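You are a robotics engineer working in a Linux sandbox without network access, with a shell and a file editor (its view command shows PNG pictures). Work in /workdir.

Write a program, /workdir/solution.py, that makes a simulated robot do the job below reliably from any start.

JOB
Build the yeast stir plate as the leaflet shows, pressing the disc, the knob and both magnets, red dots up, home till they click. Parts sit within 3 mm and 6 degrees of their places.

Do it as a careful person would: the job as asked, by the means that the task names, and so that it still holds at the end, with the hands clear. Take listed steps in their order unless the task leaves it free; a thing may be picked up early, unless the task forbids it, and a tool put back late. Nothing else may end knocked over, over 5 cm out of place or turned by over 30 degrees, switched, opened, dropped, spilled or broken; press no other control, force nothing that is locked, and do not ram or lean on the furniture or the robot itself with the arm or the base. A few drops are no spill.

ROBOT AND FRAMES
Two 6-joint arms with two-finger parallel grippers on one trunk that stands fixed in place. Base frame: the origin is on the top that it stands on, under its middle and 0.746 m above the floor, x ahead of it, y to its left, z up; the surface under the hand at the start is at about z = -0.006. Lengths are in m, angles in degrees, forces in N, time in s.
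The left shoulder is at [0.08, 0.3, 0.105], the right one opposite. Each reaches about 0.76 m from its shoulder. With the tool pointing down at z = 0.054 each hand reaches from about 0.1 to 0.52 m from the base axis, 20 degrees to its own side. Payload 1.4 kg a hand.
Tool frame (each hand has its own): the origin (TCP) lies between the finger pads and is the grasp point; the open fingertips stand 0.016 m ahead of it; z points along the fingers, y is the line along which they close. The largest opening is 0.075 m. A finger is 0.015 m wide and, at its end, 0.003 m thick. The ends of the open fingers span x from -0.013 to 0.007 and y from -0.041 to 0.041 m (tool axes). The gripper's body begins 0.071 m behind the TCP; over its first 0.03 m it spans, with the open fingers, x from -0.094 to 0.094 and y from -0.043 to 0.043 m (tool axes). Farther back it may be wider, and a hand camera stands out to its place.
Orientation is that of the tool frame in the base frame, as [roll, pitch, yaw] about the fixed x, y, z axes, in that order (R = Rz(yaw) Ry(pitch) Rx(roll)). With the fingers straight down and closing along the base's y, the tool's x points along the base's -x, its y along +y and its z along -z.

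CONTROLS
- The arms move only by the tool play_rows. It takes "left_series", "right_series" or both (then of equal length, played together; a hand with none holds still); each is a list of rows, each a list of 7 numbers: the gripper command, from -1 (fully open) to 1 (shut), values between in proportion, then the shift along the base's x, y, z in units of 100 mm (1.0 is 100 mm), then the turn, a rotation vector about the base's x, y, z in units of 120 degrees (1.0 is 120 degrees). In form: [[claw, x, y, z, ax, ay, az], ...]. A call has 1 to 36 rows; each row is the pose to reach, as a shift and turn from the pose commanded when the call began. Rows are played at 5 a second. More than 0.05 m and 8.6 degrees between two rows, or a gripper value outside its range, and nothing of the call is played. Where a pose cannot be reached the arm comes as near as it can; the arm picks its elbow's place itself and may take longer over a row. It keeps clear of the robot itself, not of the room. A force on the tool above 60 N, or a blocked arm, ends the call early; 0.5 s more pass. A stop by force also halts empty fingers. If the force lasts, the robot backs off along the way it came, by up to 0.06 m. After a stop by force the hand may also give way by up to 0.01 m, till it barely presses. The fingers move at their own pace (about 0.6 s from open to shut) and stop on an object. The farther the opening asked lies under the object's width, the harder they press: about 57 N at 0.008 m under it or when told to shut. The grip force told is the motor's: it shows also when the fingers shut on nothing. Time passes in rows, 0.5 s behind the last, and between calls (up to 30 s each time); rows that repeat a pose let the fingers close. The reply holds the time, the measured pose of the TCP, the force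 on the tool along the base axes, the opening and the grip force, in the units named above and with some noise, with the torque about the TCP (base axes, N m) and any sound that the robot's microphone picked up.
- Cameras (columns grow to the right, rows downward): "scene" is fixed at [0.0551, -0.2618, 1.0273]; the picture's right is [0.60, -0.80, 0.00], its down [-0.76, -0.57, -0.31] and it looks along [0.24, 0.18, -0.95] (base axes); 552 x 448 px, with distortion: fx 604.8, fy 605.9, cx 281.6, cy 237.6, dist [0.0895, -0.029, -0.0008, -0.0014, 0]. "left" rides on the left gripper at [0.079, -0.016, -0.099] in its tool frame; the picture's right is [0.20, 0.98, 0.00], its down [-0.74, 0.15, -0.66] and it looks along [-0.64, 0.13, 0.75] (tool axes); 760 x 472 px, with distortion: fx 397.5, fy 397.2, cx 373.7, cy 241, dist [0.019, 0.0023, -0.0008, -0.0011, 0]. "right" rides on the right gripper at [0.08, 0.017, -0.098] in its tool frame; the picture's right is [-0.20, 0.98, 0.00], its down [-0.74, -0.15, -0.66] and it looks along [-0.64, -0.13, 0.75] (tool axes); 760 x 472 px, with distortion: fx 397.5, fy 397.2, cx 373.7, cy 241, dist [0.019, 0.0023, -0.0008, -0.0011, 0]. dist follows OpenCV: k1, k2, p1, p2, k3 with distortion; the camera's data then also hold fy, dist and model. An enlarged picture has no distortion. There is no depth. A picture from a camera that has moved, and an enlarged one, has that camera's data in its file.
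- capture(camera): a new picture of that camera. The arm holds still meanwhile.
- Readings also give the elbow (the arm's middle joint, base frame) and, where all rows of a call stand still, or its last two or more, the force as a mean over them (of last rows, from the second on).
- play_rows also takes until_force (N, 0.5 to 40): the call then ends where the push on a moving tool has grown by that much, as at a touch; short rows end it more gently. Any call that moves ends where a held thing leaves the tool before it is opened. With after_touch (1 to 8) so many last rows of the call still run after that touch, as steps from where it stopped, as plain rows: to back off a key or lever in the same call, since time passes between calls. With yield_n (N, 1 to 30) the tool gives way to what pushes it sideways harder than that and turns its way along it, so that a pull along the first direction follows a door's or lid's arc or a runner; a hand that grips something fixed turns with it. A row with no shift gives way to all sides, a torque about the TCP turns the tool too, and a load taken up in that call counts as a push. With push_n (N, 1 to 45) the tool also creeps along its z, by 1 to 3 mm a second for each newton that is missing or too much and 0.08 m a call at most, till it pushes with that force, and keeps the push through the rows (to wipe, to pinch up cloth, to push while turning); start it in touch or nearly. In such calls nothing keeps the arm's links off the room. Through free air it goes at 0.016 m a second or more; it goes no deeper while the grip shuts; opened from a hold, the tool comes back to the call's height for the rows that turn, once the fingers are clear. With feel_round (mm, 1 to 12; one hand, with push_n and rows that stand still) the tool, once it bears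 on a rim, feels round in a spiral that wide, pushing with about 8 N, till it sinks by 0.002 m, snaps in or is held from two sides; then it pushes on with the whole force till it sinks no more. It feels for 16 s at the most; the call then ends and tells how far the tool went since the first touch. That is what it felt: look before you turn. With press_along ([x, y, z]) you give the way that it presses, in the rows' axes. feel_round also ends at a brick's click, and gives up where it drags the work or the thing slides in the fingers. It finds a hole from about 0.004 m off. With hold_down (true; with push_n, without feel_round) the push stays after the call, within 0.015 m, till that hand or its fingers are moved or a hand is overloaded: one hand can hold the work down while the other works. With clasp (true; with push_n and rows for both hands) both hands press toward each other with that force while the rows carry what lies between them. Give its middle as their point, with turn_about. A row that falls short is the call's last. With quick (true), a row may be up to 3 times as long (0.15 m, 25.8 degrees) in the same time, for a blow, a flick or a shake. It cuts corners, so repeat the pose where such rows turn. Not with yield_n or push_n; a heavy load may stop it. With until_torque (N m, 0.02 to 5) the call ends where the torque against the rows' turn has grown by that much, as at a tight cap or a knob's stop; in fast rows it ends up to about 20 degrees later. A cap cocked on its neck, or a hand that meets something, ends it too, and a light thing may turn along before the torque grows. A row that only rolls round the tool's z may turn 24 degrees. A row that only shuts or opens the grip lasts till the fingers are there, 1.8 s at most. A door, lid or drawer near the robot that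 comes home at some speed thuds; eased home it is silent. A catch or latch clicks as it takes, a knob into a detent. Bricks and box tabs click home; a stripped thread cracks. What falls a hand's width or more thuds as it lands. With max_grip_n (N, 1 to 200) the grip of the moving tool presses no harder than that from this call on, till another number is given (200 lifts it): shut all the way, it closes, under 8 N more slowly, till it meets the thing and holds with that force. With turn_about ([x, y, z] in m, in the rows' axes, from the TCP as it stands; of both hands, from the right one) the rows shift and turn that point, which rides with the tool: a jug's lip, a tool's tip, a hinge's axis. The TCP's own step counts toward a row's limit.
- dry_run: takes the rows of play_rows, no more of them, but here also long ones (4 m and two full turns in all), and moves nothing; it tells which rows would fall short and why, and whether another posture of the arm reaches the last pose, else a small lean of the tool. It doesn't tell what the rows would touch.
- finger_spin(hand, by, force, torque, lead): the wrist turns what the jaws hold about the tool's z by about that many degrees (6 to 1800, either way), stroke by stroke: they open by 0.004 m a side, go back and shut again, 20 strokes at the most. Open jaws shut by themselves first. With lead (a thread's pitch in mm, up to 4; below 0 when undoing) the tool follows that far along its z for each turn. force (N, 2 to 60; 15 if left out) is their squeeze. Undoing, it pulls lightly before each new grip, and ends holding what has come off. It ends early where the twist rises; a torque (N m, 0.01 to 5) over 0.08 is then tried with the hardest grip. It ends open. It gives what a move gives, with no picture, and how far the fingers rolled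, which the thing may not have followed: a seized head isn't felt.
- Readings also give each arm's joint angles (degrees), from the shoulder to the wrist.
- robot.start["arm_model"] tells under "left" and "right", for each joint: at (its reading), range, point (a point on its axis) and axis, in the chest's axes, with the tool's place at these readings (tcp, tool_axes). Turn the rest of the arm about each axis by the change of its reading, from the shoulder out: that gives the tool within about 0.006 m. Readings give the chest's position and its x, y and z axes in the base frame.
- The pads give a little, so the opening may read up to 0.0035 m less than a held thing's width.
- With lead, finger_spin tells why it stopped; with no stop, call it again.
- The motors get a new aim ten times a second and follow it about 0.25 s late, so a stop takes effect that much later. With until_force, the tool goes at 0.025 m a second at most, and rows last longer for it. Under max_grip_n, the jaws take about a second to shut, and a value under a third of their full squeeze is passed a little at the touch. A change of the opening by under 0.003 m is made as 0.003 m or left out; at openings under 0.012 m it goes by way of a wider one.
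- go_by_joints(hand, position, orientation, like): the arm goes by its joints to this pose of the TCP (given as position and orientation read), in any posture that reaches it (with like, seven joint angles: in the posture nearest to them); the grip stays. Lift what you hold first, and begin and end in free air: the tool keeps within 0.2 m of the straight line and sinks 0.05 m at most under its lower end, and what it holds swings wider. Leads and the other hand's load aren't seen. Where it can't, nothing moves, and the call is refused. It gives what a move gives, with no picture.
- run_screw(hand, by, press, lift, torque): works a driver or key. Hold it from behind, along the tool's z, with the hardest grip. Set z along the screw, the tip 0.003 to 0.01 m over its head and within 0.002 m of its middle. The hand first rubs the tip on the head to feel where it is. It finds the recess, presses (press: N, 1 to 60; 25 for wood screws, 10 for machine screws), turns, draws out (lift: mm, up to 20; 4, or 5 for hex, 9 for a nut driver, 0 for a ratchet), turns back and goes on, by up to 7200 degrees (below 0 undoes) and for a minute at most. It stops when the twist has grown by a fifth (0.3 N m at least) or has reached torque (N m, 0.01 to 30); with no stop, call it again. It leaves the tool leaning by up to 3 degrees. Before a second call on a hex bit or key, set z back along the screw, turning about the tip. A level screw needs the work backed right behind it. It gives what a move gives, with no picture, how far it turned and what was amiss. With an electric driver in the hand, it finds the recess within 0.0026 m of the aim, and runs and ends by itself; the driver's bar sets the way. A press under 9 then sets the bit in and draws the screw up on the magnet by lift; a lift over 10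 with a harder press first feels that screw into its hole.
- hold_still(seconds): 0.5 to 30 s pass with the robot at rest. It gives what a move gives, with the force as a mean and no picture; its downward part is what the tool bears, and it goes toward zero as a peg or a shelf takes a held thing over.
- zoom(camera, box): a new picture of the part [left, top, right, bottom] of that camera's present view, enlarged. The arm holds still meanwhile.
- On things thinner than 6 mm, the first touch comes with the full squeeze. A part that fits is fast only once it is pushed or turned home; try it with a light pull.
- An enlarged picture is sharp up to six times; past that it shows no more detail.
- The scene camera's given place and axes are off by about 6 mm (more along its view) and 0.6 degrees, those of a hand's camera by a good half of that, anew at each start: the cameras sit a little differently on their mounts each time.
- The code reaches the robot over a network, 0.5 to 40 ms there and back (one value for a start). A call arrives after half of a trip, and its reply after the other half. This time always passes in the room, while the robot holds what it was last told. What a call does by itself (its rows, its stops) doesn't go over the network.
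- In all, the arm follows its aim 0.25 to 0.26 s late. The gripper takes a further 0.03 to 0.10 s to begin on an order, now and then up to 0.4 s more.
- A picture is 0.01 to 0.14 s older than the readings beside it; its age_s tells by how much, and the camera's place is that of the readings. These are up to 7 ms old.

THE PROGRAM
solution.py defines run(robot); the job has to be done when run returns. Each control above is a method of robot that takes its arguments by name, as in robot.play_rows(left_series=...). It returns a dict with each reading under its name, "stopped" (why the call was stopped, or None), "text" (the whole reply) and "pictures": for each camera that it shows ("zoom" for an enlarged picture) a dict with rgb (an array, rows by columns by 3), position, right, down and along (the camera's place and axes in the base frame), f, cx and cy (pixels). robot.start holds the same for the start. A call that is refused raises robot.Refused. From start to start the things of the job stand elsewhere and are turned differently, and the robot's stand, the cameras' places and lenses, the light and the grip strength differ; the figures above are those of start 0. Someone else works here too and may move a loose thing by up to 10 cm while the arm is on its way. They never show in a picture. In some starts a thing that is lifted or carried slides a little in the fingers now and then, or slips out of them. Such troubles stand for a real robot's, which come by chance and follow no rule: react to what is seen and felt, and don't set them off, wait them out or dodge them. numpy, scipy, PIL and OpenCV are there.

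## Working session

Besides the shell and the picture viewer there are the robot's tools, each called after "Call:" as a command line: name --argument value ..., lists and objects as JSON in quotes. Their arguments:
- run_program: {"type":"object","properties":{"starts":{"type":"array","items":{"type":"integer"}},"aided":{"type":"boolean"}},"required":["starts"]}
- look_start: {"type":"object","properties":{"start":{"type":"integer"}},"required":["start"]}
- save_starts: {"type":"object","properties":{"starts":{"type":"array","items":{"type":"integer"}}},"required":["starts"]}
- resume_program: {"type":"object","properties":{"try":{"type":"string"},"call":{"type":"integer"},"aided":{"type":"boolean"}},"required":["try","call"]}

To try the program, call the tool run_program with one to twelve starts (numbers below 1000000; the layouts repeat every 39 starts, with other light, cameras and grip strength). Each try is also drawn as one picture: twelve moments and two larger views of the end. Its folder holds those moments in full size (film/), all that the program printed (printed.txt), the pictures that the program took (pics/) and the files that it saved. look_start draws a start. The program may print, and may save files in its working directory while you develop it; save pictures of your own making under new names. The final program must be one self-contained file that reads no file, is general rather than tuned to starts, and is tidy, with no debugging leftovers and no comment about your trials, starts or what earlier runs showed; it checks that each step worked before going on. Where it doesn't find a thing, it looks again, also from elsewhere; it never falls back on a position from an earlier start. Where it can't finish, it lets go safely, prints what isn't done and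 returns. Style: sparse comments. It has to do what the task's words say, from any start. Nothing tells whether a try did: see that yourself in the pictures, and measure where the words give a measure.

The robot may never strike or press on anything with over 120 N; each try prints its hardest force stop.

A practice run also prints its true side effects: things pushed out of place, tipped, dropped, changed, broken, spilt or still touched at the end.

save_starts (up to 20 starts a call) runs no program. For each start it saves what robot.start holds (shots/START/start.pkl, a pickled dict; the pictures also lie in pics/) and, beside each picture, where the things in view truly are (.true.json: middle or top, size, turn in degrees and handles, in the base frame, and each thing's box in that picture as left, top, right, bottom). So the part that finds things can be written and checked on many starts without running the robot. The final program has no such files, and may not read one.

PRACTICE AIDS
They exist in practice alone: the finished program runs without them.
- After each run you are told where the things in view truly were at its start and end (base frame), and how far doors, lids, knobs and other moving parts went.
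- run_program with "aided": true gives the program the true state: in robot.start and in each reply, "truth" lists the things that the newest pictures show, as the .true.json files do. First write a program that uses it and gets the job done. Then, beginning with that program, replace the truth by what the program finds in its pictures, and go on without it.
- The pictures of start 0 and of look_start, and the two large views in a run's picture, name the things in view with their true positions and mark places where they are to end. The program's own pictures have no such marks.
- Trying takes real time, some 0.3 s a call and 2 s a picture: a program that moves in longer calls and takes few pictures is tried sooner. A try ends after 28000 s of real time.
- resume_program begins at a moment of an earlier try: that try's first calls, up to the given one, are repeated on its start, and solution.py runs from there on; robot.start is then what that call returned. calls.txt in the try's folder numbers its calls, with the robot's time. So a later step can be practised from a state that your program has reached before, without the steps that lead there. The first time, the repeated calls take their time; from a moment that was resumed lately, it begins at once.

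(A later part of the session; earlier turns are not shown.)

```bash
cd /workdir && cat src/j_bench.py
```

```text
# --------------------------------------------------------------- the bench

SHAPES = {"case": case_shape(), "top": top_shape(), "fan": fan_shape(), "block": block_shape(), "board": board_shape(),
          "disc": disc_shape(), "knob": knob_shape(), "magnet": magnet_shape()}

# colour and its height, radii of the coloured core and of a ring without it, share filled, turns to try, least score
Signs = namedtuple("Signs", "cue height core ring fill turns score")
SIGNS = {"case": Signs("slate", 25, 50, (125, 150), 1, range(0, 360, 6), 0.58),
         "top": Signs("white", 10, 45, (100, 120), 1, range(0, 90, 6), 0.6),
         "fan": Signs("black", 12, 22, (52, 66), 1, range(0, 90, 10), 0.62),
         "block": Signs("green", 28, 22, (45, 60), 0.12, range(0, 180, 10), 0.55),
         "board": Signs("green", 3, 16, (40, 50), 0.7, range(0, 360, 10), 0.55),
         "disc": Signs("orange", 10, 16, (34, 44), 1, range(0, 180, 20), 0.65),
         "knob": Signs("red", 19, 6, (14, 22), 1, range(1), 0.66),
         "magnet": Signs("red", 8, 5, (14, 22), 0.7, range(0, 360, 10), 0.55)}

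UPRIGHT = np.eye(4)
LYING = pose(EZ * MAGNET_RADIUS) @ spin(np.pi / 2, EX) @ pose(-EZ * MAGNET_HEIGHT / 2)
HEADLONG = pose(EZ * MAGNET_HEIGHT) @ spin(np.pi, EX)
IN_BLOCK = pose(EZ * 6 * MM)


def resized(T, scale):
    return pose(T[:3, 3] * scale, T[:3, :3])


class Thing:
    """Something of the kit: on a spot of the table, or carried by another thing or by an arm."""

    def __init__(self, world, kind):
        self.world, self.kind, self.shape = world, kind, SHAPES[kind]
        self.spot, self.rest = None, UPRIGHT
        self.carrier, self.offset = None, None
        self.missing, self.dot_seen, self.clicked, self.fitted = True, False, False, False

    @property
    def T(self):
        if self.holder:
            return self.holder.T @ self.offset
        if self.carrier:
            return self.carrier.T @ resized(self.offset, self.world.scale)
        return self.world.resting(*self.world.x[self.spot], self.rest)

    @property
    def holder(self):
        return self.carrier if isinstance(self.carrier, Arm) else None

    @property
    def root(self):
        return self.carrier.root if isinstance(self.carrier, Thing) else self

    @property
    def on_table(self):
        return self.root.spot is not None

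    def stand(self, T, rest=UPRIGHT, shift=50, turn=30):
        flat = T @ inv(resized(rest, self.world.scale))
        self.spot, self.rest = self.world.new_spot(*flat[:2, 3], yaw_of(flat), shift, turn), rest
        self.carrier, self.missing = None, False

    def ride(self, carrier, offset):
        self.spot, self.carrier, self.offset, self.missing = None, carrier, offset, False

    def lose(self):
        self.spot, self.carrier, self.missing, self.clicked = None, None, True, False

    def corners(self, T=None):
        return apply(self.T if T is None else T, self.shape.corners * self.world.scale)

    def middle(self):
        return apply(self.T, (self.shape.corners.max(0) + self.shape.corners.min(0)) * self.world.scale / 2)

    def balls(self, T=None):
        """Balls along its edges, in its carrier's frame or at the given pose."""
        edges = self.shape.samples[::1 + len(self.shape.samples) // 300, :3]
        points = np.vstack([edges, self.shape.corners[ConvexHull(self.shape.corners).vertices]]) * self.world.scale
        return np.column_stack([apply(self.offset if T is None else T, points), np.full(len(points), MM)])


class Bench:
    """The robot, its cameras, and what they have shown of the table."""

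    def __init__(self, robot):
        self.robot, self.reply, self.clicks = robot, robot.start, 0
        self.world = World(robot.start)
        self.arms = [Arm(self, hand) for hand in HANDS]
        self.things = [Thing(self.world, kind) for kind in (*SHAPES, "magnet")]
        self.case, self.top, self.fan, self.block, self.board, self.disc, self.knob, *self.magnets = self.things
        self.board.ride(self.block, IN_BLOCK)
        self.no_magnets, self.leaflet = [], None
        self.stand = stand_obstacles()
        self.palettes = {source: Palette() for source in ("scene", *HANDS)}
        self.lenses = {source: View(robot.start["pictures"][source]) for source in self.palettes}

    def take(self, reply):
        self.reply = {**self.reply, **reply}
        self.clicks += bool(re.search("heard.*(click|snap)", reply["text"]))
        dbg_reply(reply)  #D
        return reply

    def riders(self, thing):
        """The things that sit on this one, with their poses in its frame."""
        direct = [(other, other.offset) for other in self.things if other.carrier is thing]
        return direct + [(upper, T @ offset) for other, T in direct for upper, offset in self.riders(other)]

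    def body(self, thing):
        return thing.shape.joined([(other.shape, T) for other, T in self.riders(thing)])

    def obstacles(self, arm=None, rough=False, without=()):
        x, y, yaw, width = self.leaflet
        wall = apply(flat_pose(x, y, 0, yaw), box_corners(-0.6, 0.6, width * LEAFLET_DEPTH, 1, -1, 1))
        found = self.stand + [Obstacle(leaflet_corners(*self.leaflet), 12 * MM), Obstacle(wall, 15 * MM)]
        for thing in self.things:
            if thing.on_table and thing not in without:
                solids = None if rough else moved_solids(thing.T, thing.shape.solids, self.world.scale)
                found.append(Obstacle(thing.corners(), 4 * MM if rough else MM, solids))
        if rough:
            found.append(Obstacle(box_corners(-2, 2, -2, 2, -1, self.world.table), 20 * MM))
            for other in self.arms:
                if other is not arm:
                    found += [Obstacle(hull, 5 * MM) for hull in arm_hulls(other.hand, other.joints, other.width)]
        return found

    # pictures

    def view(self, source, picture):
        """A picture with the hulls of the robot and a mask of the pixels that they leave free."""
        view = self.world.view(source, picture)
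        view.hulls = []
        for arm in self.arms:
            view.hulls += hand_hulls(arm.T, arm.width) if arm.hand == source else arm_hulls(arm.hand, arm.joints, arm.width)
        view.mask = open_mask(view, view.hulls)
        view.robot = [hull_planes(hull, 0.5 * MM) for hull in view.hulls]
        view.cues = None
        return view

    def cues(self, view):
        view.cues = view.cues or self.palettes[view.source].cues(view)
        return view.cues

    def overview(self, source):
        return self.view(source, self.take(self.robot.capture(camera=source))["pictures"][source])

    def close_up(self, arm, points, border=6 * MM):
        lens = self.lenses[arm.hand]
        lens.T = arm.T @ self.world.mount(arm.hand)
        uv = lens.project((points[:, None] + box_corners(-1, 1, -1, 1, 0, 0)[::2] * border).reshape(-1, 3))
        uv = np.clip(uv, 0, lens.size)
        half = lens.size / 2 * np.clip((np.ptp(uv, axis=0) / lens.size).max(), 1 / 5, 0.95)
        middle = np.clip((uv.min(0) + uv.max(0)) / 2, half, lens.size - half)
        box = [*(middle - half).tolist(), *(middle + half).tolist()]
        return self.view(arm.hand, self.take(self.robot.zoom(camera=arm.hand, box=box))["pictures"]["zoom"])

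    def mosaic(self):
        w, h = self.lenses["scene"].size.tolist()
        boxes = [[w * u, h * v, w * (u + 0.35), h * (v + 0.35)] for v in (0, 0.325, 0.65) for u in (0, 0.325, 0.65)]
        return self.view("scene", stitched([self.robot.zoom(camera="scene", box=box)["pictures"]["zoom"] for box in boxes]))

    def others(self, thing):
        own = [thing] + [other for other, _ in self.riders(thing)]
        return [other for other in self.things
                if other not in own and not other.root.missing and (other.on_table or other.root.carrier)]

    def blockers(self, view, thing):
        solids = view.robot + [hull_planes(leaflet_corners(*self.leaflet))]
        for other in self.others(thing):
            solids += moved_solids(other.T, other.shape.solids, self.world.scale)
        return solids

    def bare_mask(self, view, thing):
        """Pixels that show the table, unless this thing is there."""
        hulls = [leaflet_corners(*self.leaflet)] + [foot.corners for foot in self.stand if foot.corners[:, 2].max() < 0.2]
        return view.mask & open_mask(view, hulls + [other.corners() for other in self.others(thing)])

    # getting to know the cameras

    def learn_leaflet(self, view):
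        place, score = find_leaflet(view, view.mask, self.world.table)
        dbg("leaflet", place, score)  #D
        if score > 0.5:
            self.leaflet = place

    def learn_colours(self, view):
        self.palettes[view.source].learn(view, view.mask, leaflet_corners(*self.leaflet), self.world.table)

    def learn_mount(self, arm, view):
        """Finds out from the fingers in its picture how a hand's camera sits."""
        fingers, tool = finger_shape(arm.width / 2 / MM), arm.T
        shifts = level_shifts(10 * MM, MM, np.arange(-6, 7, 3) * MM) @ view.T[:3, :3].T
        fits = [fit_shape([view], fingers, T, 1, leeway(3, 0.35), anchor=tool)
                for T in [tool] + search_shape(view, fingers, [tool], 1, shifts, MM)]
        best = max(fits, key=lambda fit: fit.score)
        dbg("fingers", arm.hand, best.score, (inv(tool) @ best.T)[:3, 3] / MM)  #D
        if best.score > 0.65:
            self.note(view, best)
        return best.score > 0.65

    def note(self, view, fit, thing=None):
        self.world.note(view, fit, *((thing.spot, thing.rest) if thing else ()))
        self.world.solve()
        before, view.T = view.T, self.world.camera(view.source, view.given)
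        change = view.T @ inv(before)
        view.robot = moved_solids(change, view.robot)
        return view.T @ resized(inv(before) @ fit.T, self.world.scale / fit.scale)

    # finding things

    def share_in_sight(self, view, thing, T=None):
        T, shape = thing.T if T is None else T, thing.shape
        if view.focal[0] * MM < 0.6 * norm(T[:3, 3] - view.T[:3, 3]):
            return 0.0
        points = apply(T, np.vstack([shape.samples[::3, :3], shape.corners[::3]]) * self.world.scale)
        seen = view.inside(view.project(points), 4) & ((points - view.T[:3, 3]) @ view.T[:3, 2] > 0.03)
        return float((seen & ~hidden(self.blockers(view, thing), points, view.T[:3, 3])).mean())

    def convincing(self, view, thing, fit, blockers, count):
        signs = SIGNS[thing.kind]
        paint = painted_share(view, self.cues(view)[signs.cue], self.body(thing), fit, blockers)
        dbg_fit(self, view, thing, fit, blockers, paint)  #D
        return fit.score > signs.score and fit.count > count * len(thing.shape.samples) and paint > 0.35

    def confirm(self, view, thing):
        """Looks for a thing of the table where it should be; returns its pose as this view shows it, or None."""
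        spread = self.world.expected_spread(view, thing.spot, thing.rest)
        if thing.kind == "magnet":
            radius = float(np.clip(3 * np.sqrt(spread[0, 0] + spread[1, 1]), 8 * MM, 30 * MM))
            return self.sight_magnet(view, thing, thing.middle(), radius)
        blockers = self.blockers(view, thing)
        fit = sight(view, self.body(thing), thing.T, self.world.scale, spread, blockers)
        if not self.convincing(view, thing, fit, blockers, 0.1):
            return None
        misfit = np.concatenate(gap(thing.T, fit.T))
        if misfit @ np.linalg.solve(spread + np.linalg.inv(leeway(1, 1))[:6, :6], misfit) > 30:
            dbg("  shifted", thing.kind, misfit[:3] / MM, misfit[3:] / DEG)  #D
            thing.stand(fit.T)
        return self.accept(view, thing, fit)

    def accept(self, view, thing, fit):
        thing.missing = False
        return self.note(view, fit, thing)

    def sight_magnet(self, view, magnet, middle, radius, least=0.55):
        """Tries all the ways in which a magnet can rest near that place."""
        world = self.world
        rests = [(LYING, yaw) for yaw in np.radians(np.arange(0, 360, 10))] + [(UPRIGHT, 0), (HEADLONG, 0)]
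        poses = [world.resting(*middle[:2], yaw, rest) for rest, yaw in rests]
        matches = match_magnet(view, self.cues(view), self.bare_mask(view, magnet), poses, world.scale, radius)
        scores = np.array([score for score, _ in matches])
        scores[-1] -= 0.1
        known = magnet.spot is not None and not magnet.missing
        k = int(np.argmax(scores + [0.03 * known * (T[:3, 2] @ (magnet.T[:3, 2] if known else EZ)) for T in poses]))
        (rest, yaw), ray = rests[k], matches[k][1]
        dbg_magnet(self, view, middle, scores, k, poses[k], ray)  #D
        if scores[k] < least:
            return None
        if rest is LYING:
            weights = np.maximum(scores[(k + np.arange(-3, 4)) % 36] - scores[k] + 0.04, 0)
            yaw += 10 * DEG * (weights @ np.arange(-3, 4)) / weights.sum()
        elif known:
            yaw = world.x[magnet.spot][2]
        height = apply(poses[k], EZ * world.scale * MAGNET_HEIGHT / 2)[2]
        place = view.T[:3, 3] + ray * (height - view.T[2, 3]) / ray[2]
        T = world.resting(*place[:2], yaw, rest)
        if not known or rest is not magnet.rest or T[:3, 2] @ magnet.T[:3, 2] < 0.9 or norm(place - middle) > 5 * MM:
            magnet.stand(T, rest)
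            magnet.dot_seen = False
        rival = scores[(k + 18) % 36] if rest is LYING else 0
        magnet.dot_seen |= scores[k] > max(rival + 0.08, 0.7)
        information = leeway(1000, 6 if rest is LYING else 100)
        information[:3, :3] += (np.eye(3) - np.outer(ray, ray)) / (0.7 * MM) ** 2
        return self.accept(view, magnet, Fit(T, world.scale, information=information))

    def discover(self, view, thing):
        """Looks for a thing all over the picture."""
        world, cues, mask = self.world, self.cues(view), self.bare_mask(view, thing)
        if thing.kind == "magnet":
            glint = np.maximum(cues["grey"], cues["red"])
            for score, place in blobs(view, glint, mask, world.table + 8 * MM, 5, (14, 22), 0.7, 6):
                a = np.arange(0, 2 * np.pi, 0.2)
                around = place + 17 * MM * np.c_[np.cos(a), np.sin(a)] @ view.T[:3, :2].T
                alone = sample(np.maximum(glint, cues["green"]), view.project(around)[None]).mean() < 0.2
                tried = any(norm(place - other) < 15 * MM for other in self.no_magnets)
                if score > 0.5 and alone and not tried and self.sight_magnet(view, thing, place, 8 * MM, 0.62) is not None:
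                    return
            return
        signs, shape, blockers = SIGNS[thing.kind], self.body(thing), self.blockers(view, thing)
        centre = (shape.corners.max(0) + shape.corners.min(0)) * [0.5, 0.5, 0]
        for _, place in blobs(view, cues[signs.cue], mask, world.table + signs.height * MM, *signs[2:5]):
            trial = copy.copy(world)
            spread = trial.expected_spread(view, trial.new_spot(*place[:2], 0, 50, 360), UPRIGHT)
            fit = sight(view, shape, flat_pose(*place[:2], world.table, 0), world.scale, spread, blockers,
                        (signs.core / 2 + 10) * MM + norm(centre) / 2, np.radians(signs.turns))
            if self.convincing(view, thing, fit, blockers, 0.2) and self.share_in_sight(view, thing, fit.T) > 0.6:
                thing.stand(fit.T)
                self.accept(view, thing, fit)
                return

    def loose(self):
        return [thing for thing in self.things if not thing.carrier and thing is not self.board]

    def register(self, view):
        """Brings all that a wide picture shows into the books."""
        dbg("register", view.source)  #D
        self.learn_colours(view)
        for thing in self.loose():
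            if thing.spot is not None and not thing.missing:
                share = self.share_in_sight(view, thing)
                if share > (0.95 if thing.kind == "magnet" else 0.55) and self.confirm(view, thing) is None and share > 0.9:
                    thing.missing = True
        for thing in self.loose():
            if thing.missing:
                self.discover(view, thing)
        dbg_state(self)  #D
```

```bash
cd /workdir && cat src/k_plan.py src/l_look.py
```

```text
# ---------------------------------------------------------------- planning

HOVER = 45 * MM
PAD = np.array([0.5, 0, 11.4]) * MM

# G is the tool's pose in the thing's frame; wide is the opening on the way down
Grip = namedtuple("Grip", "G width wide cost")
Move = namedtuple("Move", "cost arm grip goal")

# where a part belongs on its parent (mm), how many ways round it fits, and how far above that it starts to enter
Seat = namedtuple("Seat", "parent places ways entry clicks")
SEATS = {"board": Seat("case", [(0, 47.1, 6)], 2, 20, False),
         "fan": Seat("case", [(0, 0, 10)], 4, 23, False),
         "disc": Seat("fan", [(0, 0, 18.6)], 2, 5, True),
         "magnet": Seat("disc", [(-14.5, 0, 6), (14.5, 0, 6)], 1, 6, True),
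         "top": Seat("case", [(0, 0, 43.5)], 4, 6.5, False),
         "knob": Seat("case", [(0, -92.1, 31)], 1, 11, True)}
ROUND = ("magnet", "knob")


def grip_at(point, yaw, tilt, width, slack=9, cost=0.0):
    """The grip whose fingertips reach down to the point (m); angles in degrees, slack in mm a side."""
    pad_height = (5 * np.cos(tilt * DEG) + 6.5 * abs(np.sin(tilt * DEG))) * MM
    G = pose(np.array(point) + pad_height * EZ, pointing_down(yaw * DEG, tilt * DEG)) @ pose(-PAD)
    return Grip(G, width, min(width + 2 * slack * MM, OPEN), cost + (9 - slack) / 5)


def grips(thing):
    s = thing.world.scale * MM
    tilts = [(tilt, abs(tilt) / 25) for tilt in (0, 12, -12, 24, -24, 35, 44)]
    if thing.rest is LYING:
        back = inv(resized(LYING, thing.world.scale))
        flat = [grip_at((0, 0, 1.5 * MM), yaw, tilt, 12 * s, slack, cost)
                for yaw in (90, -90) for tilt, cost in tilts for slack in (9, 4)]
        return [grip._replace(G=back @ grip.G) for grip in flat]
    if thing.kind == "case":
        walls = [((-62.2, -15), 90), ((62.2, -15), 90), ((0, -62.2), 0), ((0, 62.2), 0)]
        return [grip_at(np.array([*place, 34]) * s, yaw + flip, tilt, 3.7 * s, 9, cost + (place[1] > 0))
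                for place, yaw in walls for flip in (0, 180) for tilt, cost in tilts]
    tip, width, step = {"board": (27, 1.6, 180), "fan": (5, 60, 90), "disc": (3, 48, 15), "magnet": (8.5, 12, 15),
                        "top": (11.5, 57.8, 15), "knob": (5, 27.4, 15)}[thing.kind]
    return [grip_at((0, 0, tip * s), yaw, tilt, width * s, 9, cost) for yaw in range(0, 360, step) for tilt, cost in tilts]


def raising_grips(magnet):
    """Slanted grips on a lying magnet, from the side of its dot."""
    s, back = magnet.world.scale * MM, inv(resized(LYING, magnet.world.scale))
    flat = [grip_at((0, -along * s, 1.5 * MM), yaw, tilt, 12 * s, slack, cost) for slack in (9, 4)
            for yaw, tilt, along, cost in ((90, 44, 3, 0), (-90, -29, 1.5, 0.5))]
    return [grip._replace(G=back @ grip.G) for grip in flat]


def presses(part):
    """Shut fingers set on top of a part."""
    top = part.shape.corners[:, 2].max() * part.world.scale
    return [grip_at((0, 0, top), yaw, tilt, 0, 0, abs(tilt) / 10) for yaw in range(0, 360, 15) for tilt in (0, 10, -10, 20)]


def effort(arm, T, opening, obstacles, hover=HOVER):
    """How awkward it is to come straight down to this tool pose; infinite where it can't be done."""
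    joints, margin = [], 1.0
    for height in (0, hover):
        q = solve_joints(arm.hand, shifted(T, height * EZ))
        if joint_margin(q) < -5 * DEG:
            return np.inf
        joints.append(q)
        margin = min(margin, joint_margin(arm.motor_angles(q)))
    gripper = moved_balls(T, hand_balls(arm.hand, opening))
    if margin < 2 * DEG or (gripper[:, 2] - gripper[:, 3]).min() < arm.world.table:
        return np.inf
    room = ROOMY
    for t in (0, 0.25, 1):
        room = min(room, arm.room(joints[0] + t * (joints[1] - joints[0]), opening, obstacles))
        if room < 0:
            return np.inf
    return float(ramp(np.array(margin), 14 * DEG, 0) + 1.5 * ramp(np.array(room), 8 * MM, 0))


def cheapest(moves, extra):
    """The move with the least cost once the extra cost is added, or None."""
    best = None
    for move in sorted(moves, key=lambda m: m.cost):
        if best and move.cost >= best.cost - 0.05:
            break
        cost = move.cost + extra(move)
        if cost < (best.cost if best else np.inf):
            best = move._replace(cost=cost)
    return best


def feasible(moves, extra):
    priced = (move._replace(cost=move.cost + extra(move)) for move in moves)
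    return [move for move in priced if np.isfinite(move.cost)]


class Planner:
    """Chooses arm, grip and, where no grip serves both ends of a move, a stop on the table."""

    def __init__(self, bench):
        self.bench, self.world = bench, bench.world
        self.random, self.jitter = np.random.default_rng(0), 0.0
        self.footing = [base[:2] for base in ARM_BASE.values()]

    def moves(self, some_grips, goal=None):
        return [Move(grip.cost + self.jitter * self.random.random(), arm, grip, goal)
                for arm in self.bench.arms for grip in some_grips]

    def taking(self, thing, T=None):
        """The cost of taking the thing at that pose, for each move."""
        T, obstacles = thing.T if T is None else T, self.bench.obstacles(without=[thing])
        return lambda move, at=T: effort(move.arm, at @ move.grip.G, move.grip.wide, obstacles)

    def parent(self, part):
        return getattr(self.bench, SEATS[part.kind].parent)

    def seats(self, part):
        """The free poses at which the part belongs, in its parent's frame."""
        seat, parent = SEATS[part.kind], self.parent(part)
        taken = [other.offset[:3, 3] for other in self.bench.things if other.carrier is parent and other is not part]
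        square_up = -yaw_of(parent.offset) if part.kind == "disc" else 0
        return [pose(np.array(place) * MM) @ spin(square_up + 2 * np.pi * k / seat.ways)
                for place in seat.places for k in range(seat.ways)
                if all(norm(np.array(place) * MM - other) > 8 * MM for other in taken)]

    def seating(self, part, some_grips, case_pose=None):
        """The moves that can end with the part in its seat, with the case where it is or at another pose."""
        bench, scale = self.bench, self.world.scale
        base, obstacles = self.parent(part).T, bench.obstacles(without=[part])
        if case_pose is not None:
            base, body = case_pose @ inv(bench.case.T) @ base, bench.body(bench.case)
            obstacles = bench.obstacles(without=[part] + [t for t in bench.things if t.root is bench.case])
            obstacles.append(Obstacle(apply(case_pose, body.corners * scale), MM, moved_solids(case_pose, body.solids, scale)))
        hover = (SEATS[part.kind].entry + 25) * MM
        moves = [move for seat in self.seats(part) for move in self.moves(some_grips, seat)]
        if part is bench.top:  # it hides all of the case but a console beside the fingers
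            moves = [move._replace(cost=move.cost + 4 * abs((move.goal @ move.grip.G)[0, 1])) for move in moves]
        return feasible(moves, lambda move: effort(
            move.arm, base @ resized(move.goal, scale) @ move.grip.G, move.grip.width + 5 * MM, obstacles, hover))

    def direct(self, part, endings):
        """The best move that takes the part from where it is to its seat."""
        if part.kind in ROUND:
            best = {}
            for move in sorted(endings, key=lambda m: -m.cost):
                best[move.arm, round(move.grip.G[2, 0], 2)] = move
            endings = [move._replace(grip=move.grip._replace(G=spin(a) @ move.grip.G), goal=move.goal @ spin(-a))
                       for move in best.values() for a in np.radians(np.arange(0, 360, 15))]
        return cheapest(endings, self.taking(part)), endings

    def going_on(self, part):
        """The best way to its seat for a part that is already held."""
        grip = part.holder.grip._replace(G=inv(part.offset))
        turns = np.radians(np.arange(0, 360, 15 if part.kind in ROUND else 360))
        endings = [move._replace(goal=move.goal @ spin(a)) for a in turns
                   for move in self.seating(part, [grip._replace(G=spin(a) @ grip.G)]) if move.arm is part.holder]
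        return min(endings, key=lambda move: move.cost, default=None)

    def stops(self, thing, rest, turns):
        """Free poses on the table for the thing, the nearest and roomiest first."""
        bench, here = self.bench, thing.middle()
        self.footing += [other.middle()[:2] for other in bench.things if other.on_table]
        edges = hull_planes(np.vstack([self.footing, leaflet_corners(*bench.leaflet)[:, :2]]))
        places = table_grid(0.02, 0)[5:30, 10:-10, :2].reshape(-1, 2) + self.random.random(2) * 0.02
        places = places[(places @ edges[:, :2].T + edges[:, 2]).max(1) < 0.02]
        obstacles = [Obstacle(o.corners, o.margin) for o in bench.obstacles(without=[thing] + [t for t, _ in bench.riders(thing)])]
        radius = np.ptp(thing.shape.corners[:, :2], axis=0).min() / 2
        rooms = np.array([clearance(obstacles, np.array([[x, y, self.world.table + 5 * MM, radius]]), 0.07) for x, y in places])
        costs = 3 * np.linalg.norm(places - here[:2], axis=1) + ramp(rooms, 0.07, 0)
        now = yaw_of(thing.T @ inv(thing.rest))
        order = sorted((cost + 0.3 * abs(wrap(turn)), *place, now + turn)
                       for cost, place, room in zip(costs, places, rooms) if room > 12 * MM for turn in turns)
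        balls = thing.balls(np.eye(4))
        for cost, x, y, yaw in order:
            T = self.world.resting(x, y, yaw, rest)
            yield cost, T, lambda at=T: clearance(obstacles, moved_balls(at, balls)) > 10 * MM

    def transfer(self, thing, some_grips, arms, sequel, rest=None, step=30):
        """The best move to a stop on the table within reach of one of the arms; sequel prices what follows there."""
        taking = self.taking(thing)
        starts = [Move(0, thing.holder, some_grips[0], None)] if thing.holder else feasible(self.moves(some_grips), taking)
        if not starts:
            return None
        found, began = [], time.process_time()
        for cost, T, free in self.stops(thing, thing.rest if rest is None else rest, np.radians(np.arange(0, 360, step))):
            spans = {arm: norm((T[:3, 3] - ARM_BASE[arm.hand])[:2]) for arm in self.bench.arms}
            if not any(0.17 < spans[arm] < 0.44 for arm in arms) or not any(spans[move.arm] < 0.6 for move in starts):
                continue
            move = free() and cheapest(starts, lambda m: taking(m, T))
            cost += move.cost + sequel(T) if move else np.inf
            if np.isfinite(cost):
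                found.append(move._replace(cost=cost, goal=T))
            if len(found) >= 25 or time.process_time() - began > (5 if found else 40):
                break
        dbg("transfer", thing.kind, len(starts), len(found), time.process_time() - began)  #D
        return min(found, key=lambda m: m.cost, default=None)

    def price(self, moves, extra):
        best = cheapest(moves, extra)
        return best.cost if best else np.inf

    def handing_over(self, part, endings):
        taking = self.taking(part)
        return self.transfer(part, grips(part), {move.arm for move in endings},
                             lambda T: self.price(endings, lambda move: taking(move, T)))

    def setting_down(self, thing):
        return self.transfer(thing, [thing.holder.grip], [thing.holder], lambda T: 0)

    def pressing(self, part):
        return cheapest(self.moves(presses(part)), self.taking(part))

    def raising(self, magnet, endings):
        """The move that leaves a lying magnet nearly upright, or else one to where that can be done."""
        lean = 17 * DEG
        leaning = pose(EZ * 5.2 * MM * np.sin(lean)) @ spin(lean, EX)
        taking, slanted = self.taking(magnet), raising_grips(magnet)

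        def afterwards(T):
            return min(self.price(endings, lambda move: taking(move, pose(T[:3, 3] * [1, 1, 0] + self.world.table * EZ))), 3)

        for arms in ({move.arm for move in endings}, self.bench.arms):
            move = self.transfer(magnet, slanted, arms, afterwards, leaning)
            if move:
                return move, UPRIGHT
        options = self.moves(slanted)
        return self.transfer(magnet, grips(magnet), self.bench.arms,
                             lambda T: self.price(options, lambda move: taking(move, T))), LYING

    def case_cost(self, T):
        """How awkward the case is to work in at this pose."""
        spans = np.array([np.linalg.norm(apply(T, [(0, 0, 0), (0, -0.092, 0)])[:, :2] - base[:2], axis=1)
                          for base in ARM_BASE.values()])
        strain = np.maximum(ramp(spans, np.array([0.41, 0.45]), np.array([0.47, 0.53])), ramp(spans, 0.19, 0.15)).max(1)
        return float(4 * strain.min() + 0.7 * strain.max())

    def shifting_case(self, part):
        """The move that brings the case to where this part can be put in."""
        case, takes = self.bench.case, feasible(self.moves(grips(part)), self.taking(part))

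        def afterwards(T):
            if part.kind != "board":
                return self.case_cost(T)
            endings = self.seating(part, [move.grip for move in takes], T)
            return self.case_cost(T) + min((end.cost + take.cost for end in endings for take in takes
                                            if end.arm is take.arm and end.grip is take.grip), default=np.inf)

        return self.transfer(case, grips(case), self.bench.arms, afterwards, step=20)


# ----------------------------------------------------------- looking round

class Lookout:
    """Moves the arms so that the cameras see what is needed."""

    def __init__(self, bench):
        self.bench, self.world = bench, bench.world

    def begin(self):
        bench, pictures = self.bench, self.bench.robot.start["pictures"]
        bench.learn_leaflet(bench.view("scene", pictures["scene"]))
        for arm in bench.arms:
            bench.learn_mount(arm, bench.view(arm.hand, pictures[arm.hand]))
        first_views = [bench.view(hand, pictures[hand]) for hand in HANDS]
        for arm in bench.arms:
            arm.slide(chain(arm.hand, [arm.joints[0], *TUCKED[1:]])[0], 35 * MM)
        bench.learn_leaflet(bench.overview("scene"))
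        if bench.leaflet is None:
            raise Setback("the leaflet is not in sight")
        for view in first_views:
            bench.learn_colours(view)
        self.survey()
        bench.learn_leaflet(bench.overview("scene"))
        for arm in bench.arms:
            self.calibrate(arm)

    def survey(self):
        for arm in self.bench.arms:
            arm.park()
        self.bench.register(self.bench.mosaic())

    def make_way(self, arm):
        for other in self.bench.arms:
            if other is not arm:
                other.park()

    def vantage(self, arms, point, distance, cost):
        """The best move that has a camera look at the point; cost prices the direction of view."""
        obstacles, moves = self.bench.obstacles(), []
        for arm, yaw, tilt in itertools.product(arms, range(0, 360, 15), (-15, 0, 15, 30)):
            mount, R = self.world.mount(arm.hand), pointing_down(yaw * DEG, tilt * DEG)
            ray = R @ mount[:3, :3] @ unit([0, -0.27, 1])
            for span in distance * np.array([1, 1.3, 1.7]):
                T = pose(point - span * ray - R @ mount[:3, 3], R)
                if T[2, 3] > self.world.table + 75 * MM:
                    moves.append(Move(cost(ray) + span / distance, arm, None, T))
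        return cheapest(moves, lambda move: effort(move.arm, move.goal, OPEN, obstacles, 0) + 3 * float(
            move.arm.room(solve_joints(move.arm.hand, move.goal, stretch=True), OPEN, obstacles) < 15 * MM))

    def go(self, move):
        if move:
            self.make_way(move.arm)
            move.arm.travel(move.goal, OPEN)
        return move

    def calibrate(self, arm):
        """Looks at the larger things from several sides, which shows the errors of the arm's joints."""
        bench, base = self.bench, ARM_BASE[arm.hand]
        self.make_way(arm)
        for k, (side, slope) in enumerate(((0, 25), (-70, 30), (70, 20), (15, 50))):
            marks = sorted((thing.middle() for thing in (bench.case, bench.top, bench.fan, bench.block) if not thing.missing),
                           key=lambda point: abs(norm(point - base) - 0.35))
            point = marks[k % len(marks[:2])] if marks else np.array([0.35, base[1] / 2, 0])
            outward = rot(EZ * side * DEG) @ unit((point - base) * [1, 1, 0])
            wanted = np.sin(slope * DEG) * outward - np.cos(slope * DEG) * EZ
            if self.go(self.vantage([arm], point, 0.3, lambda ray: 5 * angle_between(ray, wanted))):
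                bench.register(bench.overview(arm.hand))
        arm.set_opening(25 * MM)
        bench.learn_mount(arm, bench.close_up(arm, apply(arm.T, finger_shape(arm.width / 2 / MM).corners)))

    def find(self, thing):
        """Searches with each camera in turn till the thing is found."""
        bench = self.bench
        for arm in bench.arms:
            inward = -1 if arm.hand == "left" else 1
            for bearing, tilt in ((-20, 20), (15, 25), (50, 25), (60, 0), (20, -5), (-25, -5)):
                if not thing.root.missing or arm.load:
                    break
                q = np.radians([inward * bearing, -9, 14, 85 - tilt, 0, 0])
                self.make_way(arm)
                if arm.room(q, OPEN, bench.obstacles(arm, rough=True)) > 5 * MM:
                    arm.travel(chain(arm.hand, q)[0], OPEN)
                    bench.register(bench.overview(arm.hand))
        if thing.root.missing:
            raise Setback(f"the {thing.root.kind} is not to be found")

    def check(self, arm, thing):
        """The pose of a thing of the table as this arm's camera shows it from where it is."""
        bench = self.bench
        for border in (15 * MM, 40 * MM):
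            T = bench.confirm(bench.close_up(arm, apply(thing.T, bench.body(thing).corners * self.world.scale), border), thing)
            if T is not None:
                return T
        thing.missing = True
        bench.register(bench.overview(arm.hand))
        raise (Setback if thing.missing else Replan)(f"the {thing.kind} is not where it was")

    def face(self, thing, normal):
        """Looks at one side of a thing."""
        point = thing.middle()
        screens = [hull_planes(other.corners(), 5 * MM) for other in self.bench.others(thing.root)]
        move = self.go(self.vantage(self.bench.arms, point, 0.2, lambda ray: 4 * max(ray @ normal, -0.65)
                                    + 9 * hidden(screens, point[None] - 0.01 * ray, point - 0.2 * ray)[0]))
        if move:
            self.check(move.arm, thing.root)
```

```bash
cd /workdir && cat src/m_handle.py src/n_job.py src/x_dev.py build.sh o.sh m.sh
```

```text
# ---------------------------------------------------------------- handling

class Handler:
    """Takes things, sets them down and puts them in, guided by the hand's camera."""

    def __init__(self, bench, plan, lookout):
        self.bench, self.world, self.plan, self.lookout = bench, bench.world, plan, lookout

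    def level(self, thing, T):
        """The pose of a thing of the table with the place and heading of T."""
        flat = T @ inv(resized(thing.rest, self.world.scale))
        return flat_pose(*flat[:3, 3], yaw_of(flat)) @ resized(thing.rest, self.world.scale)

    def pick(self, thing, move):
        arm, grip, root, rest = move.arm, move.grip, thing.root, thing.rest
        planned = target = thing.T @ grip.G
        self.lookout.make_way(arm)
        arm.travel(shifted(target, HOVER * EZ), grip.wide + 12 * MM)
        for height in (18 * MM, 0):
            seen = self.level(root, self.lookout.check(arm, root))
            target = seen @ inv(root.T) @ thing.T @ grip.G
            shift, turn = gap(planned, target)
            dbg("  pick", thing.kind, shift / MM, turn / DEG)  #D
            if thing.rest is not rest or norm(shift) > 12 * MM or norm(turn) > 20 * DEG:
                raise Replan
            if height:
                arm.set_opening(grip.wide)
            arm.settle(shifted(target, height * EZ), 0.5 * MM + height / 6)
        held = inv(arm.T) @ target @ inv(grip.G)
        arm.set_opening(0)
        dbg("  width", arm.width / MM, grip.width / MM, gap(arm.T, target)[0] / MM)  #D
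        if not arm.grips(grip.width):
            arm.set_opening(grip.wide)
            raise Setback(f"the {thing.kind} is not in the fingers")
        shift, turn = gap(pose(PAD), held @ grip.G @ pose(PAD))
        thing.ride(arm, pose(PAD + shift * [1, 0, 1], rot(turn * EY)) @ pose(-PAD) @ inv(grip.G))
        arm.load, arm.grip = thing, grip
        arm.rise(20 * MM, 5 * MM)
        arm.rise(HOVER - 20 * MM)
        arm.check_load()

    def watch_load(self, arm, view):
        """Measures how the held thing sits in the fingers."""
        thing, tool = arm.load, arm.T
        about_pad = inv(tool @ pose(PAD)) @ thing.T
        shape = Shape(1).joined([(self.bench.body(thing), pose(about_pad[:3, :3].T @ about_pad[:3, 3] / self.world.scale))])
        guess = pose(apply(tool, PAD), thing.T[:3, :3])
        axes = np.column_stack([np.cross(tool[:3, 1], EZ), tool[:3, 1], EZ])
        stiffness = leeway(np.array([0.8, 0.7, 1.0]), np.array([0.7, 2.5, 2.0]), axes=axes)
        blockers = self.bench.blockers(view, thing)
        fits = [fit_shape([view], shape, shifted(guess, -drop * MM * EZ), self.world.scale, stiffness, blockers, (2.5, 1.2, 0.7))
                for drop in (0, 3, 6)]
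        fit = max(fits, key=lambda f: f.score + 0.1 * (f is fits[0]))
        dbg_held(view, thing, shape, fit, guess, axes, blockers)  #D
        if fit.score > 0.5:
            thing.offset = inv(tool) @ fit.T @ inv(guess) @ thing.T

    def release(self, arm, opening):
        arm.load = None
        arm.relax()
        arm.set_opening(opening)
        arm.rise(15 * MM, 6 * MM)
        arm.rise(HOVER - 15 * MM)

    def put_down(self, arm, T, rest):
        thing = arm.load
        arm.travel(shifted(T @ inv(thing.offset), 30 * MM * EZ))
        self.watch_load(arm, self.bench.close_up(arm, thing.corners()))
        target = T @ inv(thing.offset)
        arm.settle(shifted(target, 3 * MM * EZ), MM)
        arm.nudge((target[2, 3] - arm.T[2, 3] - 4 * MM) * EZ)
        dbg("  put", gap(target, arm.T)[0] / MM, arm.force)  #D
        arm.check_load()
        thing.stand(thing.T if rest is thing.rest else pose(thing.T[:3, 3]), rest, 3, 5)
        self.release(arm, arm.grip.width + 18 * MM)
        self.lookout.check(arm, thing)

    def line_up(self, arm, base, base_pose, seat, height):
        """Brings the held part that high over its seat on the base; returns the base's pose as seen from there."""
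        bench, part = self.bench, arm.load
        for _ in range(4):
            arm.settle(shifted(base_pose @ seat @ inv(part.offset), height * EZ), 0.45 * MM)
            arm.check_load()
            view = bench.close_up(arm, np.vstack([part.corners(), part.corners(base_pose @ seat)]),
                                  (60 if part.kind == "top" else 20) * MM)
            self.watch_load(arm, view)
            blockers = bench.blockers(view, base)
            fit = fit_shape([view], bench.body(base), base_pose, self.world.scale,
                            leeway(np.array([1, 1, 0.5]), 0.3), blockers, (3, 1.5, 0.7))
            dbg_fit(bench, view, base, fit, blockers, gap(base_pose @ seat, fit.T @ seat)[0] / MM)  #D
            if fit.score > 0.45:
                base_pose = fit.T
            shift, turn = gap(part.T, base_pose @ seat)
            dbg("  line", shift / MM, turn / DEG)  #D
            dbg_truth(bench, part.kind, False)  #D
            if norm(shift[:2]) < 0.7 * MM and norm(turn) < 1.2 * DEG:
                break
        return base_pose

    def lower(self, arm, target):
        """Lowers the tool toward the pose, keeping it in line, till it bears on something; returns what is left."""
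        held_up = 0.0
        while held_up < 6 * MM and arm.T[2, 3] > target[2, 3] - 3 * MM:
            (shift, turn), before = gap(arm.T, target), arm.T[2, 3]
            arm.nudge(0.4 * shift * [1, 1, 0] * (held_up < 3 * MM) - 2 * MM * EZ, 0.3 * turn * (held_up < 3 * MM))
            held_up = max(held_up + 1.8 * MM - (before - arm.T[2, 3]), 0)
        dbg("  lowered", gap(target, arm.T)[0] / MM, arm.force)  #D
        return arm.T[2, 3] - target[2, 3]

    def feel_round(self, arm, target, depth):
        """Rubs the part round on what it bears on till it sinks to that height over its seat."""
        centre = arm.aim
        for radius in np.array([2, 3, 4, 5]) * MM:
            for quarter in np.split(np.linspace(0, 2 * np.pi, 16), 4):
                arm.play([shifted(centre, radius * np.array([np.cos(a), np.sin(a), 0])) for a in quarter])
                dbg("    feel", gap(target, arm.T)[0] / MM, arm.force)  #D
                if arm.T[2, 3] - target[2, 3] < depth:
                    arm.nudge(gap(arm.aim, arm.read)[0] * [1, 1, 0])
                    return True
        return False

    def press(self, arm, target, force, clicks):
        """Presses down, with that force at the most, till there are more clicks."""
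        while self.bench.clicks == clicks and arm.force[2] < force and arm.strain < 0.13 \
                and arm.T[2, 3] > target[2, 3] - 5 * MM:
            if arm.slide(shifted(arm.aim, -5 * MM * EZ), 2 * MM, rest=2):
                break
            dbg("    press", gap(target, arm.T)[0] / MM, arm.force)  #D
        arm.relax()
        return self.bench.clicks > clicks

    def insert(self, arm, parent, goal, entry, force):
        """Sets the held part into its place on the parent and presses it with that force."""
        bench, part, base = self.bench, arm.load, parent.root
        seat, entry = inv(base.T) @ parent.T @ resized(goal, self.world.scale), entry * MM * self.world.scale
        self.lookout.make_way(arm)
        arm.travel(shifted(base.T @ seat @ inv(part.offset), (entry + 30 * MM) * EZ))
        self.watch_load(arm, bench.close_up(arm, part.corners()))
        base_pose, clicks = base.T if part is bench.top else self.lookout.check(arm, base), bench.clicks
        for _ in range(3):
            base_pose = self.line_up(arm, base, base_pose, seat, entry + 3 * MM)
            target = base_pose @ seat @ inv(part.offset)
            left = self.lower(arm, target)
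            if left > entry - 1.5 * MM and bench.clicks == clicks and self.feel_round(arm, target, left - 2 * MM):
                left = self.lower(arm, target)
            if left < entry - 1.5 * MM or bench.clicks > clicks:
                break
            arm.relax()
        else:
            raise Setback(f"the {part.kind} does not go in")
        part.clicked = self.press(arm, target, force, clicks)
        part.ride(parent, goal)
        self.release(arm, arm.grip.width + 5 * MM)

    def push_home(self, part, move):
        """Presses a part that sits in its seat with the shut fingertips."""
        arm, clicks = move.arm, self.bench.clicks
        self.lookout.make_way(arm)
        arm.travel(shifted(part.T @ move.grip.G, HOVER * EZ), 0)
        target = self.lookout.check(arm, part.root) @ inv(part.root.T) @ part.T @ move.grip.G
        arm.settle(shifted(target, 4 * MM * EZ))
        self.lower(arm, target)
        part.clicked = self.press(arm, target, 48 if SEATS[part.kind].clicks else 12, clicks)
        arm.rise(HOVER)

    def inspect(self, arm, part):
        """Measures how far the part stands out of its seat; None if it isn't seen there."""
        bench, scale = self.bench, self.world.scale
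        arm.set_opening(max(arm.width, 45 * MM))
        home = self.lookout.check(arm, bench.case) @ inv(bench.case.T) @ part.T
        view = bench.close_up(arm, part.corners(home), 12 * MM)
        blockers = bench.blockers(view, part)
        fits = [fit_shape([view], part.shape, shifted(home, h * MM * EZ), scale,
                          leeway(np.array([0.5, 0.5, 3]), np.array([1, 1, 3])), blockers, (2.5, 1.2, 0.7)) for h in (0, 4, 8)]
        fit = max(fits, key=lambda f: f.score + 0.1 * (f is fits[0]))
        shift, turn = gap(home, fit.T)
        dbg("  SEATED", part.kind, shift / MM, turn / DEG, part.clicked)  #D
        dbg_truth(bench, part.kind, False)  #D
        if not bench.convincing(view, part, fit, blockers, 0.1):
            return None
        if part is bench.fan or part is bench.disc:
            part.offset = part.offset @ flat_pose(*(shift @ home[:3, :3])[:2] / scale, 0, turn[2])
        return max(shift[2], norm(shift[:2])) + norm(turn[:2]) * np.ptp(part.shape.corners[:, 0]) / 2


# ------------------------------------------------------------------ the job

class Job:
    def __init__(self, robot):
        self.bench = bench = Bench(robot)
        self.plan, self.lookout = Planner(bench), Lookout(bench)
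        self.handler = Handler(bench, self.plan, self.lookout)
        self.steps = [bench.board, bench.fan, bench.disc, *bench.magnets, bench.top, bench.knob]

    def carry(self, thing, move, rest):
        if not move:
            raise Setback(f"no grip reaches the {thing.kind}")
        dbg("CARRY", thing.kind, move.arm.hand, move.cost, move.goal[:3, 3])  #D
        if not thing.holder:
            self.handler.pick(thing, move)
        self.handler.put_down(move.arm, move.goal, rest)

    def put_in(self, part, move):
        dbg("FIT", part.kind, move.arm.hand, move.cost, -np.arcsin(move.grip.G[2, 0]) / DEG)  #D
        seat = SEATS[part.kind]
        if not part.holder:
            self.handler.pick(part, move)
        self.handler.insert(move.arm, self.plan.parent(part), move.goal, seat.entry, 22 if seat.clicks else 6)
        self.finish(part, move.arm)

    def finish(self, part, arm):
        """Checks a part in its seat, and presses it home if need be."""
        for pressed in range(3):
            proud = self.handler.inspect(arm, part)
            if proud is None and not part.clicked:
                part.lose()
                raise Setback(f"the {part.kind} is not in its seat")
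            part.fitted = part.clicked or proud < 1.8 * MM and (pressed == 2 or not SEATS[part.kind].clicks)
            move = not part.fitted and pressed < 2 and self.plan.pressing(part)
            if not move:
                break
            self.handler.push_home(part, move)
            arm = move.arm

    def advance(self, part):
        """Takes one step toward having the part in its seat."""
        plan, case = self.plan, self.bench.case
        self.lookout.find(case)
        if part.holder:
            move = part.rest is UPRIGHT and plan.going_on(part)
            return self.put_in(part, move) if move else self.carry(part, plan.setting_down(part), part.rest)
        self.lookout.find(part)
        standing = copy.copy(part)
        standing.rest = UPRIGHT
        move, endings = plan.direct(standing, plan.seating(part, grips(standing)))
        if not endings or part.kind == "board" and (not move or plan.case_cost(case.T) > 2):
            self.carry(case, plan.shifting_case(part), UPRIGHT)
        elif part.rest is LYING:
            if not part.dot_seen:
                self.lookout.face(part, part.T[:3, 2])
            self.carry(part, *plan.raising(part, endings))
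        elif move:
            self.put_in(part, move)
        else:
            self.carry(part, plan.handing_over(part, endings), UPRIGHT)

    def recover(self):
        for arm in self.bench.arms:
            arm.relax()
            if arm.load and not arm.grips(arm.grip.width):
                arm.load.lose()
                arm.load = None
        self.lookout.survey()

    def work(self):
        self.lookout.begin()
        for part in self.steps:
            for _ in range(8):
                try:
                    self.advance(part)
                except Replan as trouble:
                    dbg("REPLAN", trouble)  #D
                except Setback as trouble:
                    dbg("SETBACK", trouble)  #D
                    self.recover()
                if part.fitted:
                    break
            else:
                break
        self.lookout.survey()
        dbg_truth(self.bench)  #D


def run(robot):
    Job(robot).work()


import os, pickle, traceback
np.set_printoptions(precision=2, suppress=True, linewidth=200)
DBG = {"out": None, "n": 0, "truth": None, "clock": 0, "calls": 0, "pics": 0, "save": True}
SHORTN = {'stir plate case': 'case', 'speed board': 'board', 'fan': 'fan', 'stir plate top': 'top', 'magnet disc': 'disc', 'magnet': 'magnet', 'speed knob': 'knob', 'slotted block': 'block'}
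def dbg(*a):
    if DBG["out"] is None: DBG["out"] = open("out.txt", "w")
    print("%d|%.0f" % (DBG["calls"], DBG["clock"]), *[round(float(x), 3) if isinstance(x, (float, np.floating)) else x for x in a], file=DBG["out"], flush=True)
def dbg_reply(r):
    if "clock" not in r:
        if "heard" in r["text"]: dbg("  TEXT in picture", r["text"])
        return
    DBG["clock"] = r["clock"]
    x = [l[:260] for l in r['text'].split('\n') if not l.startswith(('left_', 'right_', 'left joints', 'right joints', 'chest', 'clock', 'stops so far', 'hardest'))]
    if x: dbg("  TEXT", x)
def dbg_draw(view, name, points, corners, size=420):
    if not DBG["save"]: return ""
    im = (255 * (view.rgb[..., ::-1] / 255.) ** 0.65).astype(np.uint8)
    uv = np.clip(view.project(corners), 0, view.size)
    c = (uv.min(0) + uv.max(0)) / 2; h = max(np.ptp(uv, axis=0).max() * 0.6, 10); k = size / (2 * h)
    im = cv2.warpAffine(im, np.array([[k, 0, -k * (c[0] - h)], [0, k, -k * (c[1] - h)]]), (size, size))
    for u in (view.project(points) - c + h) * k:
        cv2.circle(im, (int(u[0] * 16), int(u[1] * 16)), 10, (0, 255, 0), -1, cv2.LINE_AA, 4)
    DBG["n"] += 1
    cv2.imwrite("f%03d_%s.jpg" % (DBG["n"], name), im)
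    return "f%03d" % DBG["n"]
def dbg_fit(bench, view, thing, fit, blockers, *more):
    shape = bench.body(thing)
    n = dbg_draw(view, thing.kind, visible_edges(view, shape, fit.T, fit.scale, blockers)[0], apply(fit.T, shape.corners * fit.scale))
    dbg("  fit", n, thing.kind, "%.2f n%d" % (fit.score, fit.count), *more)
def dbg_held(view, thing, shape, fit, guess, axes, blockers):
    n = dbg_draw(view, "held", visible_edges(view, shape, fit.T, fit.scale, blockers)[0], apply(fit.T, shape.corners * fit.scale))
    d, w = gap(guess, fit.T)
    dbg("  held", n, thing.kind, "%.2f n%d" % (fit.score, fit.count), d @ axes / MM, w @ axes / DEG)
def dbg_magnet(bench, view, middle, scores, k, T, ray):
    m = apply(T, EZ * bench.world.scale * MAGNET_HEIGHT / 2)
    T = shifted(T, view.T[:3, 3] + ray * norm(m - view.T[:3, 3]) - m)
    n = dbg_draw(view, "magnet", apply(T, SHAPES["magnet"].corners * bench.world.scale), middle + box_corners(-1, 1, -1, 1, 0, 0) * 0.02, 260)
    dbg("  magnet", n, middle[:2], "k", k, "%.2f rival %.2f lying %.2f up %.2f" % (scores[k], scores[(k + 18) % 36], scores[:36].max(), scores[36]))
def true_T(t, sc):
    T = flat_pose(*t['centre'][:2], t['foot_top_z'][0], t['yaw'] * DEG)
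    return T @ pose((0, 25 * MM * sc, 0)) if 'case' in t['name'] else T
def dbg_state(bench):
    o = []
    for t in bench.things:
        if not t.on_table: o.append(t.kind + ":-"); continue
        c = [x for x in DBG["truth"] or [] if SHORTN.get(x["name"]) == t.kind]
        if not c: o.append(t.kind + "?" * t.missing + "@%d,%d" % tuple(t.middle()[:2] / MM)); continue
        x = min(c, key=lambda x: norm(x["centre"] - t.middle()))
        per = {"fan": 90, "top": 90, "disc": 180, "block": 180, "knob": 1e-9}.get(t.kind, 360)
        o.append("%s%s(%.0f,%.0f,%.0f)" % (t.kind, "?" * t.missing, *(t.middle() - x["centre"])[:2] / MM, wrap(yaw_of(t.T) / DEG - x["yaw"], per)))
    dbg("  state s=%.3f z=%.1f" % (bench.world.scale, bench.world.table / MM), *o)
def dbg_truth(bench, kind=None, fresh=True):
    if not DBG["truth"]: return
    if fresh: bench.robot.hold_still(seconds=0.5)
    c = [x for x in DBG["truth"] if "case" in x["name"]]
    if not c: return
    C = true_T(c[0], bench.world.scale); o = []
    for x in DBG["truth"]:
        k = SHORTN.get(x["name"]); p = apply(inv(C), x["centre"]) / bench.world.scale
        if k and k != "case" and (kind == k or kind is None) and norm(p[:2]) < 0.12:
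            o.append("%s(%.1f,%.1f z%.1f yaw%.0f tilt%d)" % (k, *p[:2] / MM, (x["foot_top_z"][0] - C[2, 3]) / MM / bench.world.scale, wrap(x["yaw"] - c[0]["yaw"], 360), x["tilt"]))
    dbg("  TRUTH", *o)
class Spy:
    def __init__(s, r):
        s.r = r; s.start = r.start; s.Refused = r.Refused; DBG["truth"] = r.start.get("truth")
    def __getattr__(s, name):
        def call(**kw):
            out = getattr(s.r, name)(**kw); DBG["calls"] += 1
            if out.get("truth"): DBG["truth"] = out["truth"]
            return out
        return call
if "run" in globals():
    _run = run
    def run(robot):
        t = time.process_time()
        try: _run(Spy(robot))
        except Exception:
            dbg(traceback.format_exc()); raise
        dbg("END cpu", time.process_time() - t)
#!/bin/bash
# build.sh dev|final
cd /workdir
if [ "$1" = final ]; then cat src/[a-w]_*.py | grep -v '#D$' > solution.py; else cat src/[a-w]_*.py src/x_dev.py > solution.py; fi
python -m py_compile solution.py && wc -l solution.py
#!/bin/bash
# o.sh run [from-regex] [exclude-regex]
sed -n "/${2:-FIT\|CARRY}/,\$p" runs/$1/out.txt | grep -vE "${3:-^$}" | sed 's/\[ */[/g; s/  */ /g; s/ \]/]/g' | cut -c1-${W:-170}
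#!/bin/bash
# m.sh rundir cols scale n n n
d=runs/$1; c=$2; s=$3; shift 3
python mont.py tmp/m.jpg $c $s $(for n in "$@"; do ls $d/f$(printf %03d $n)_*; done)
```

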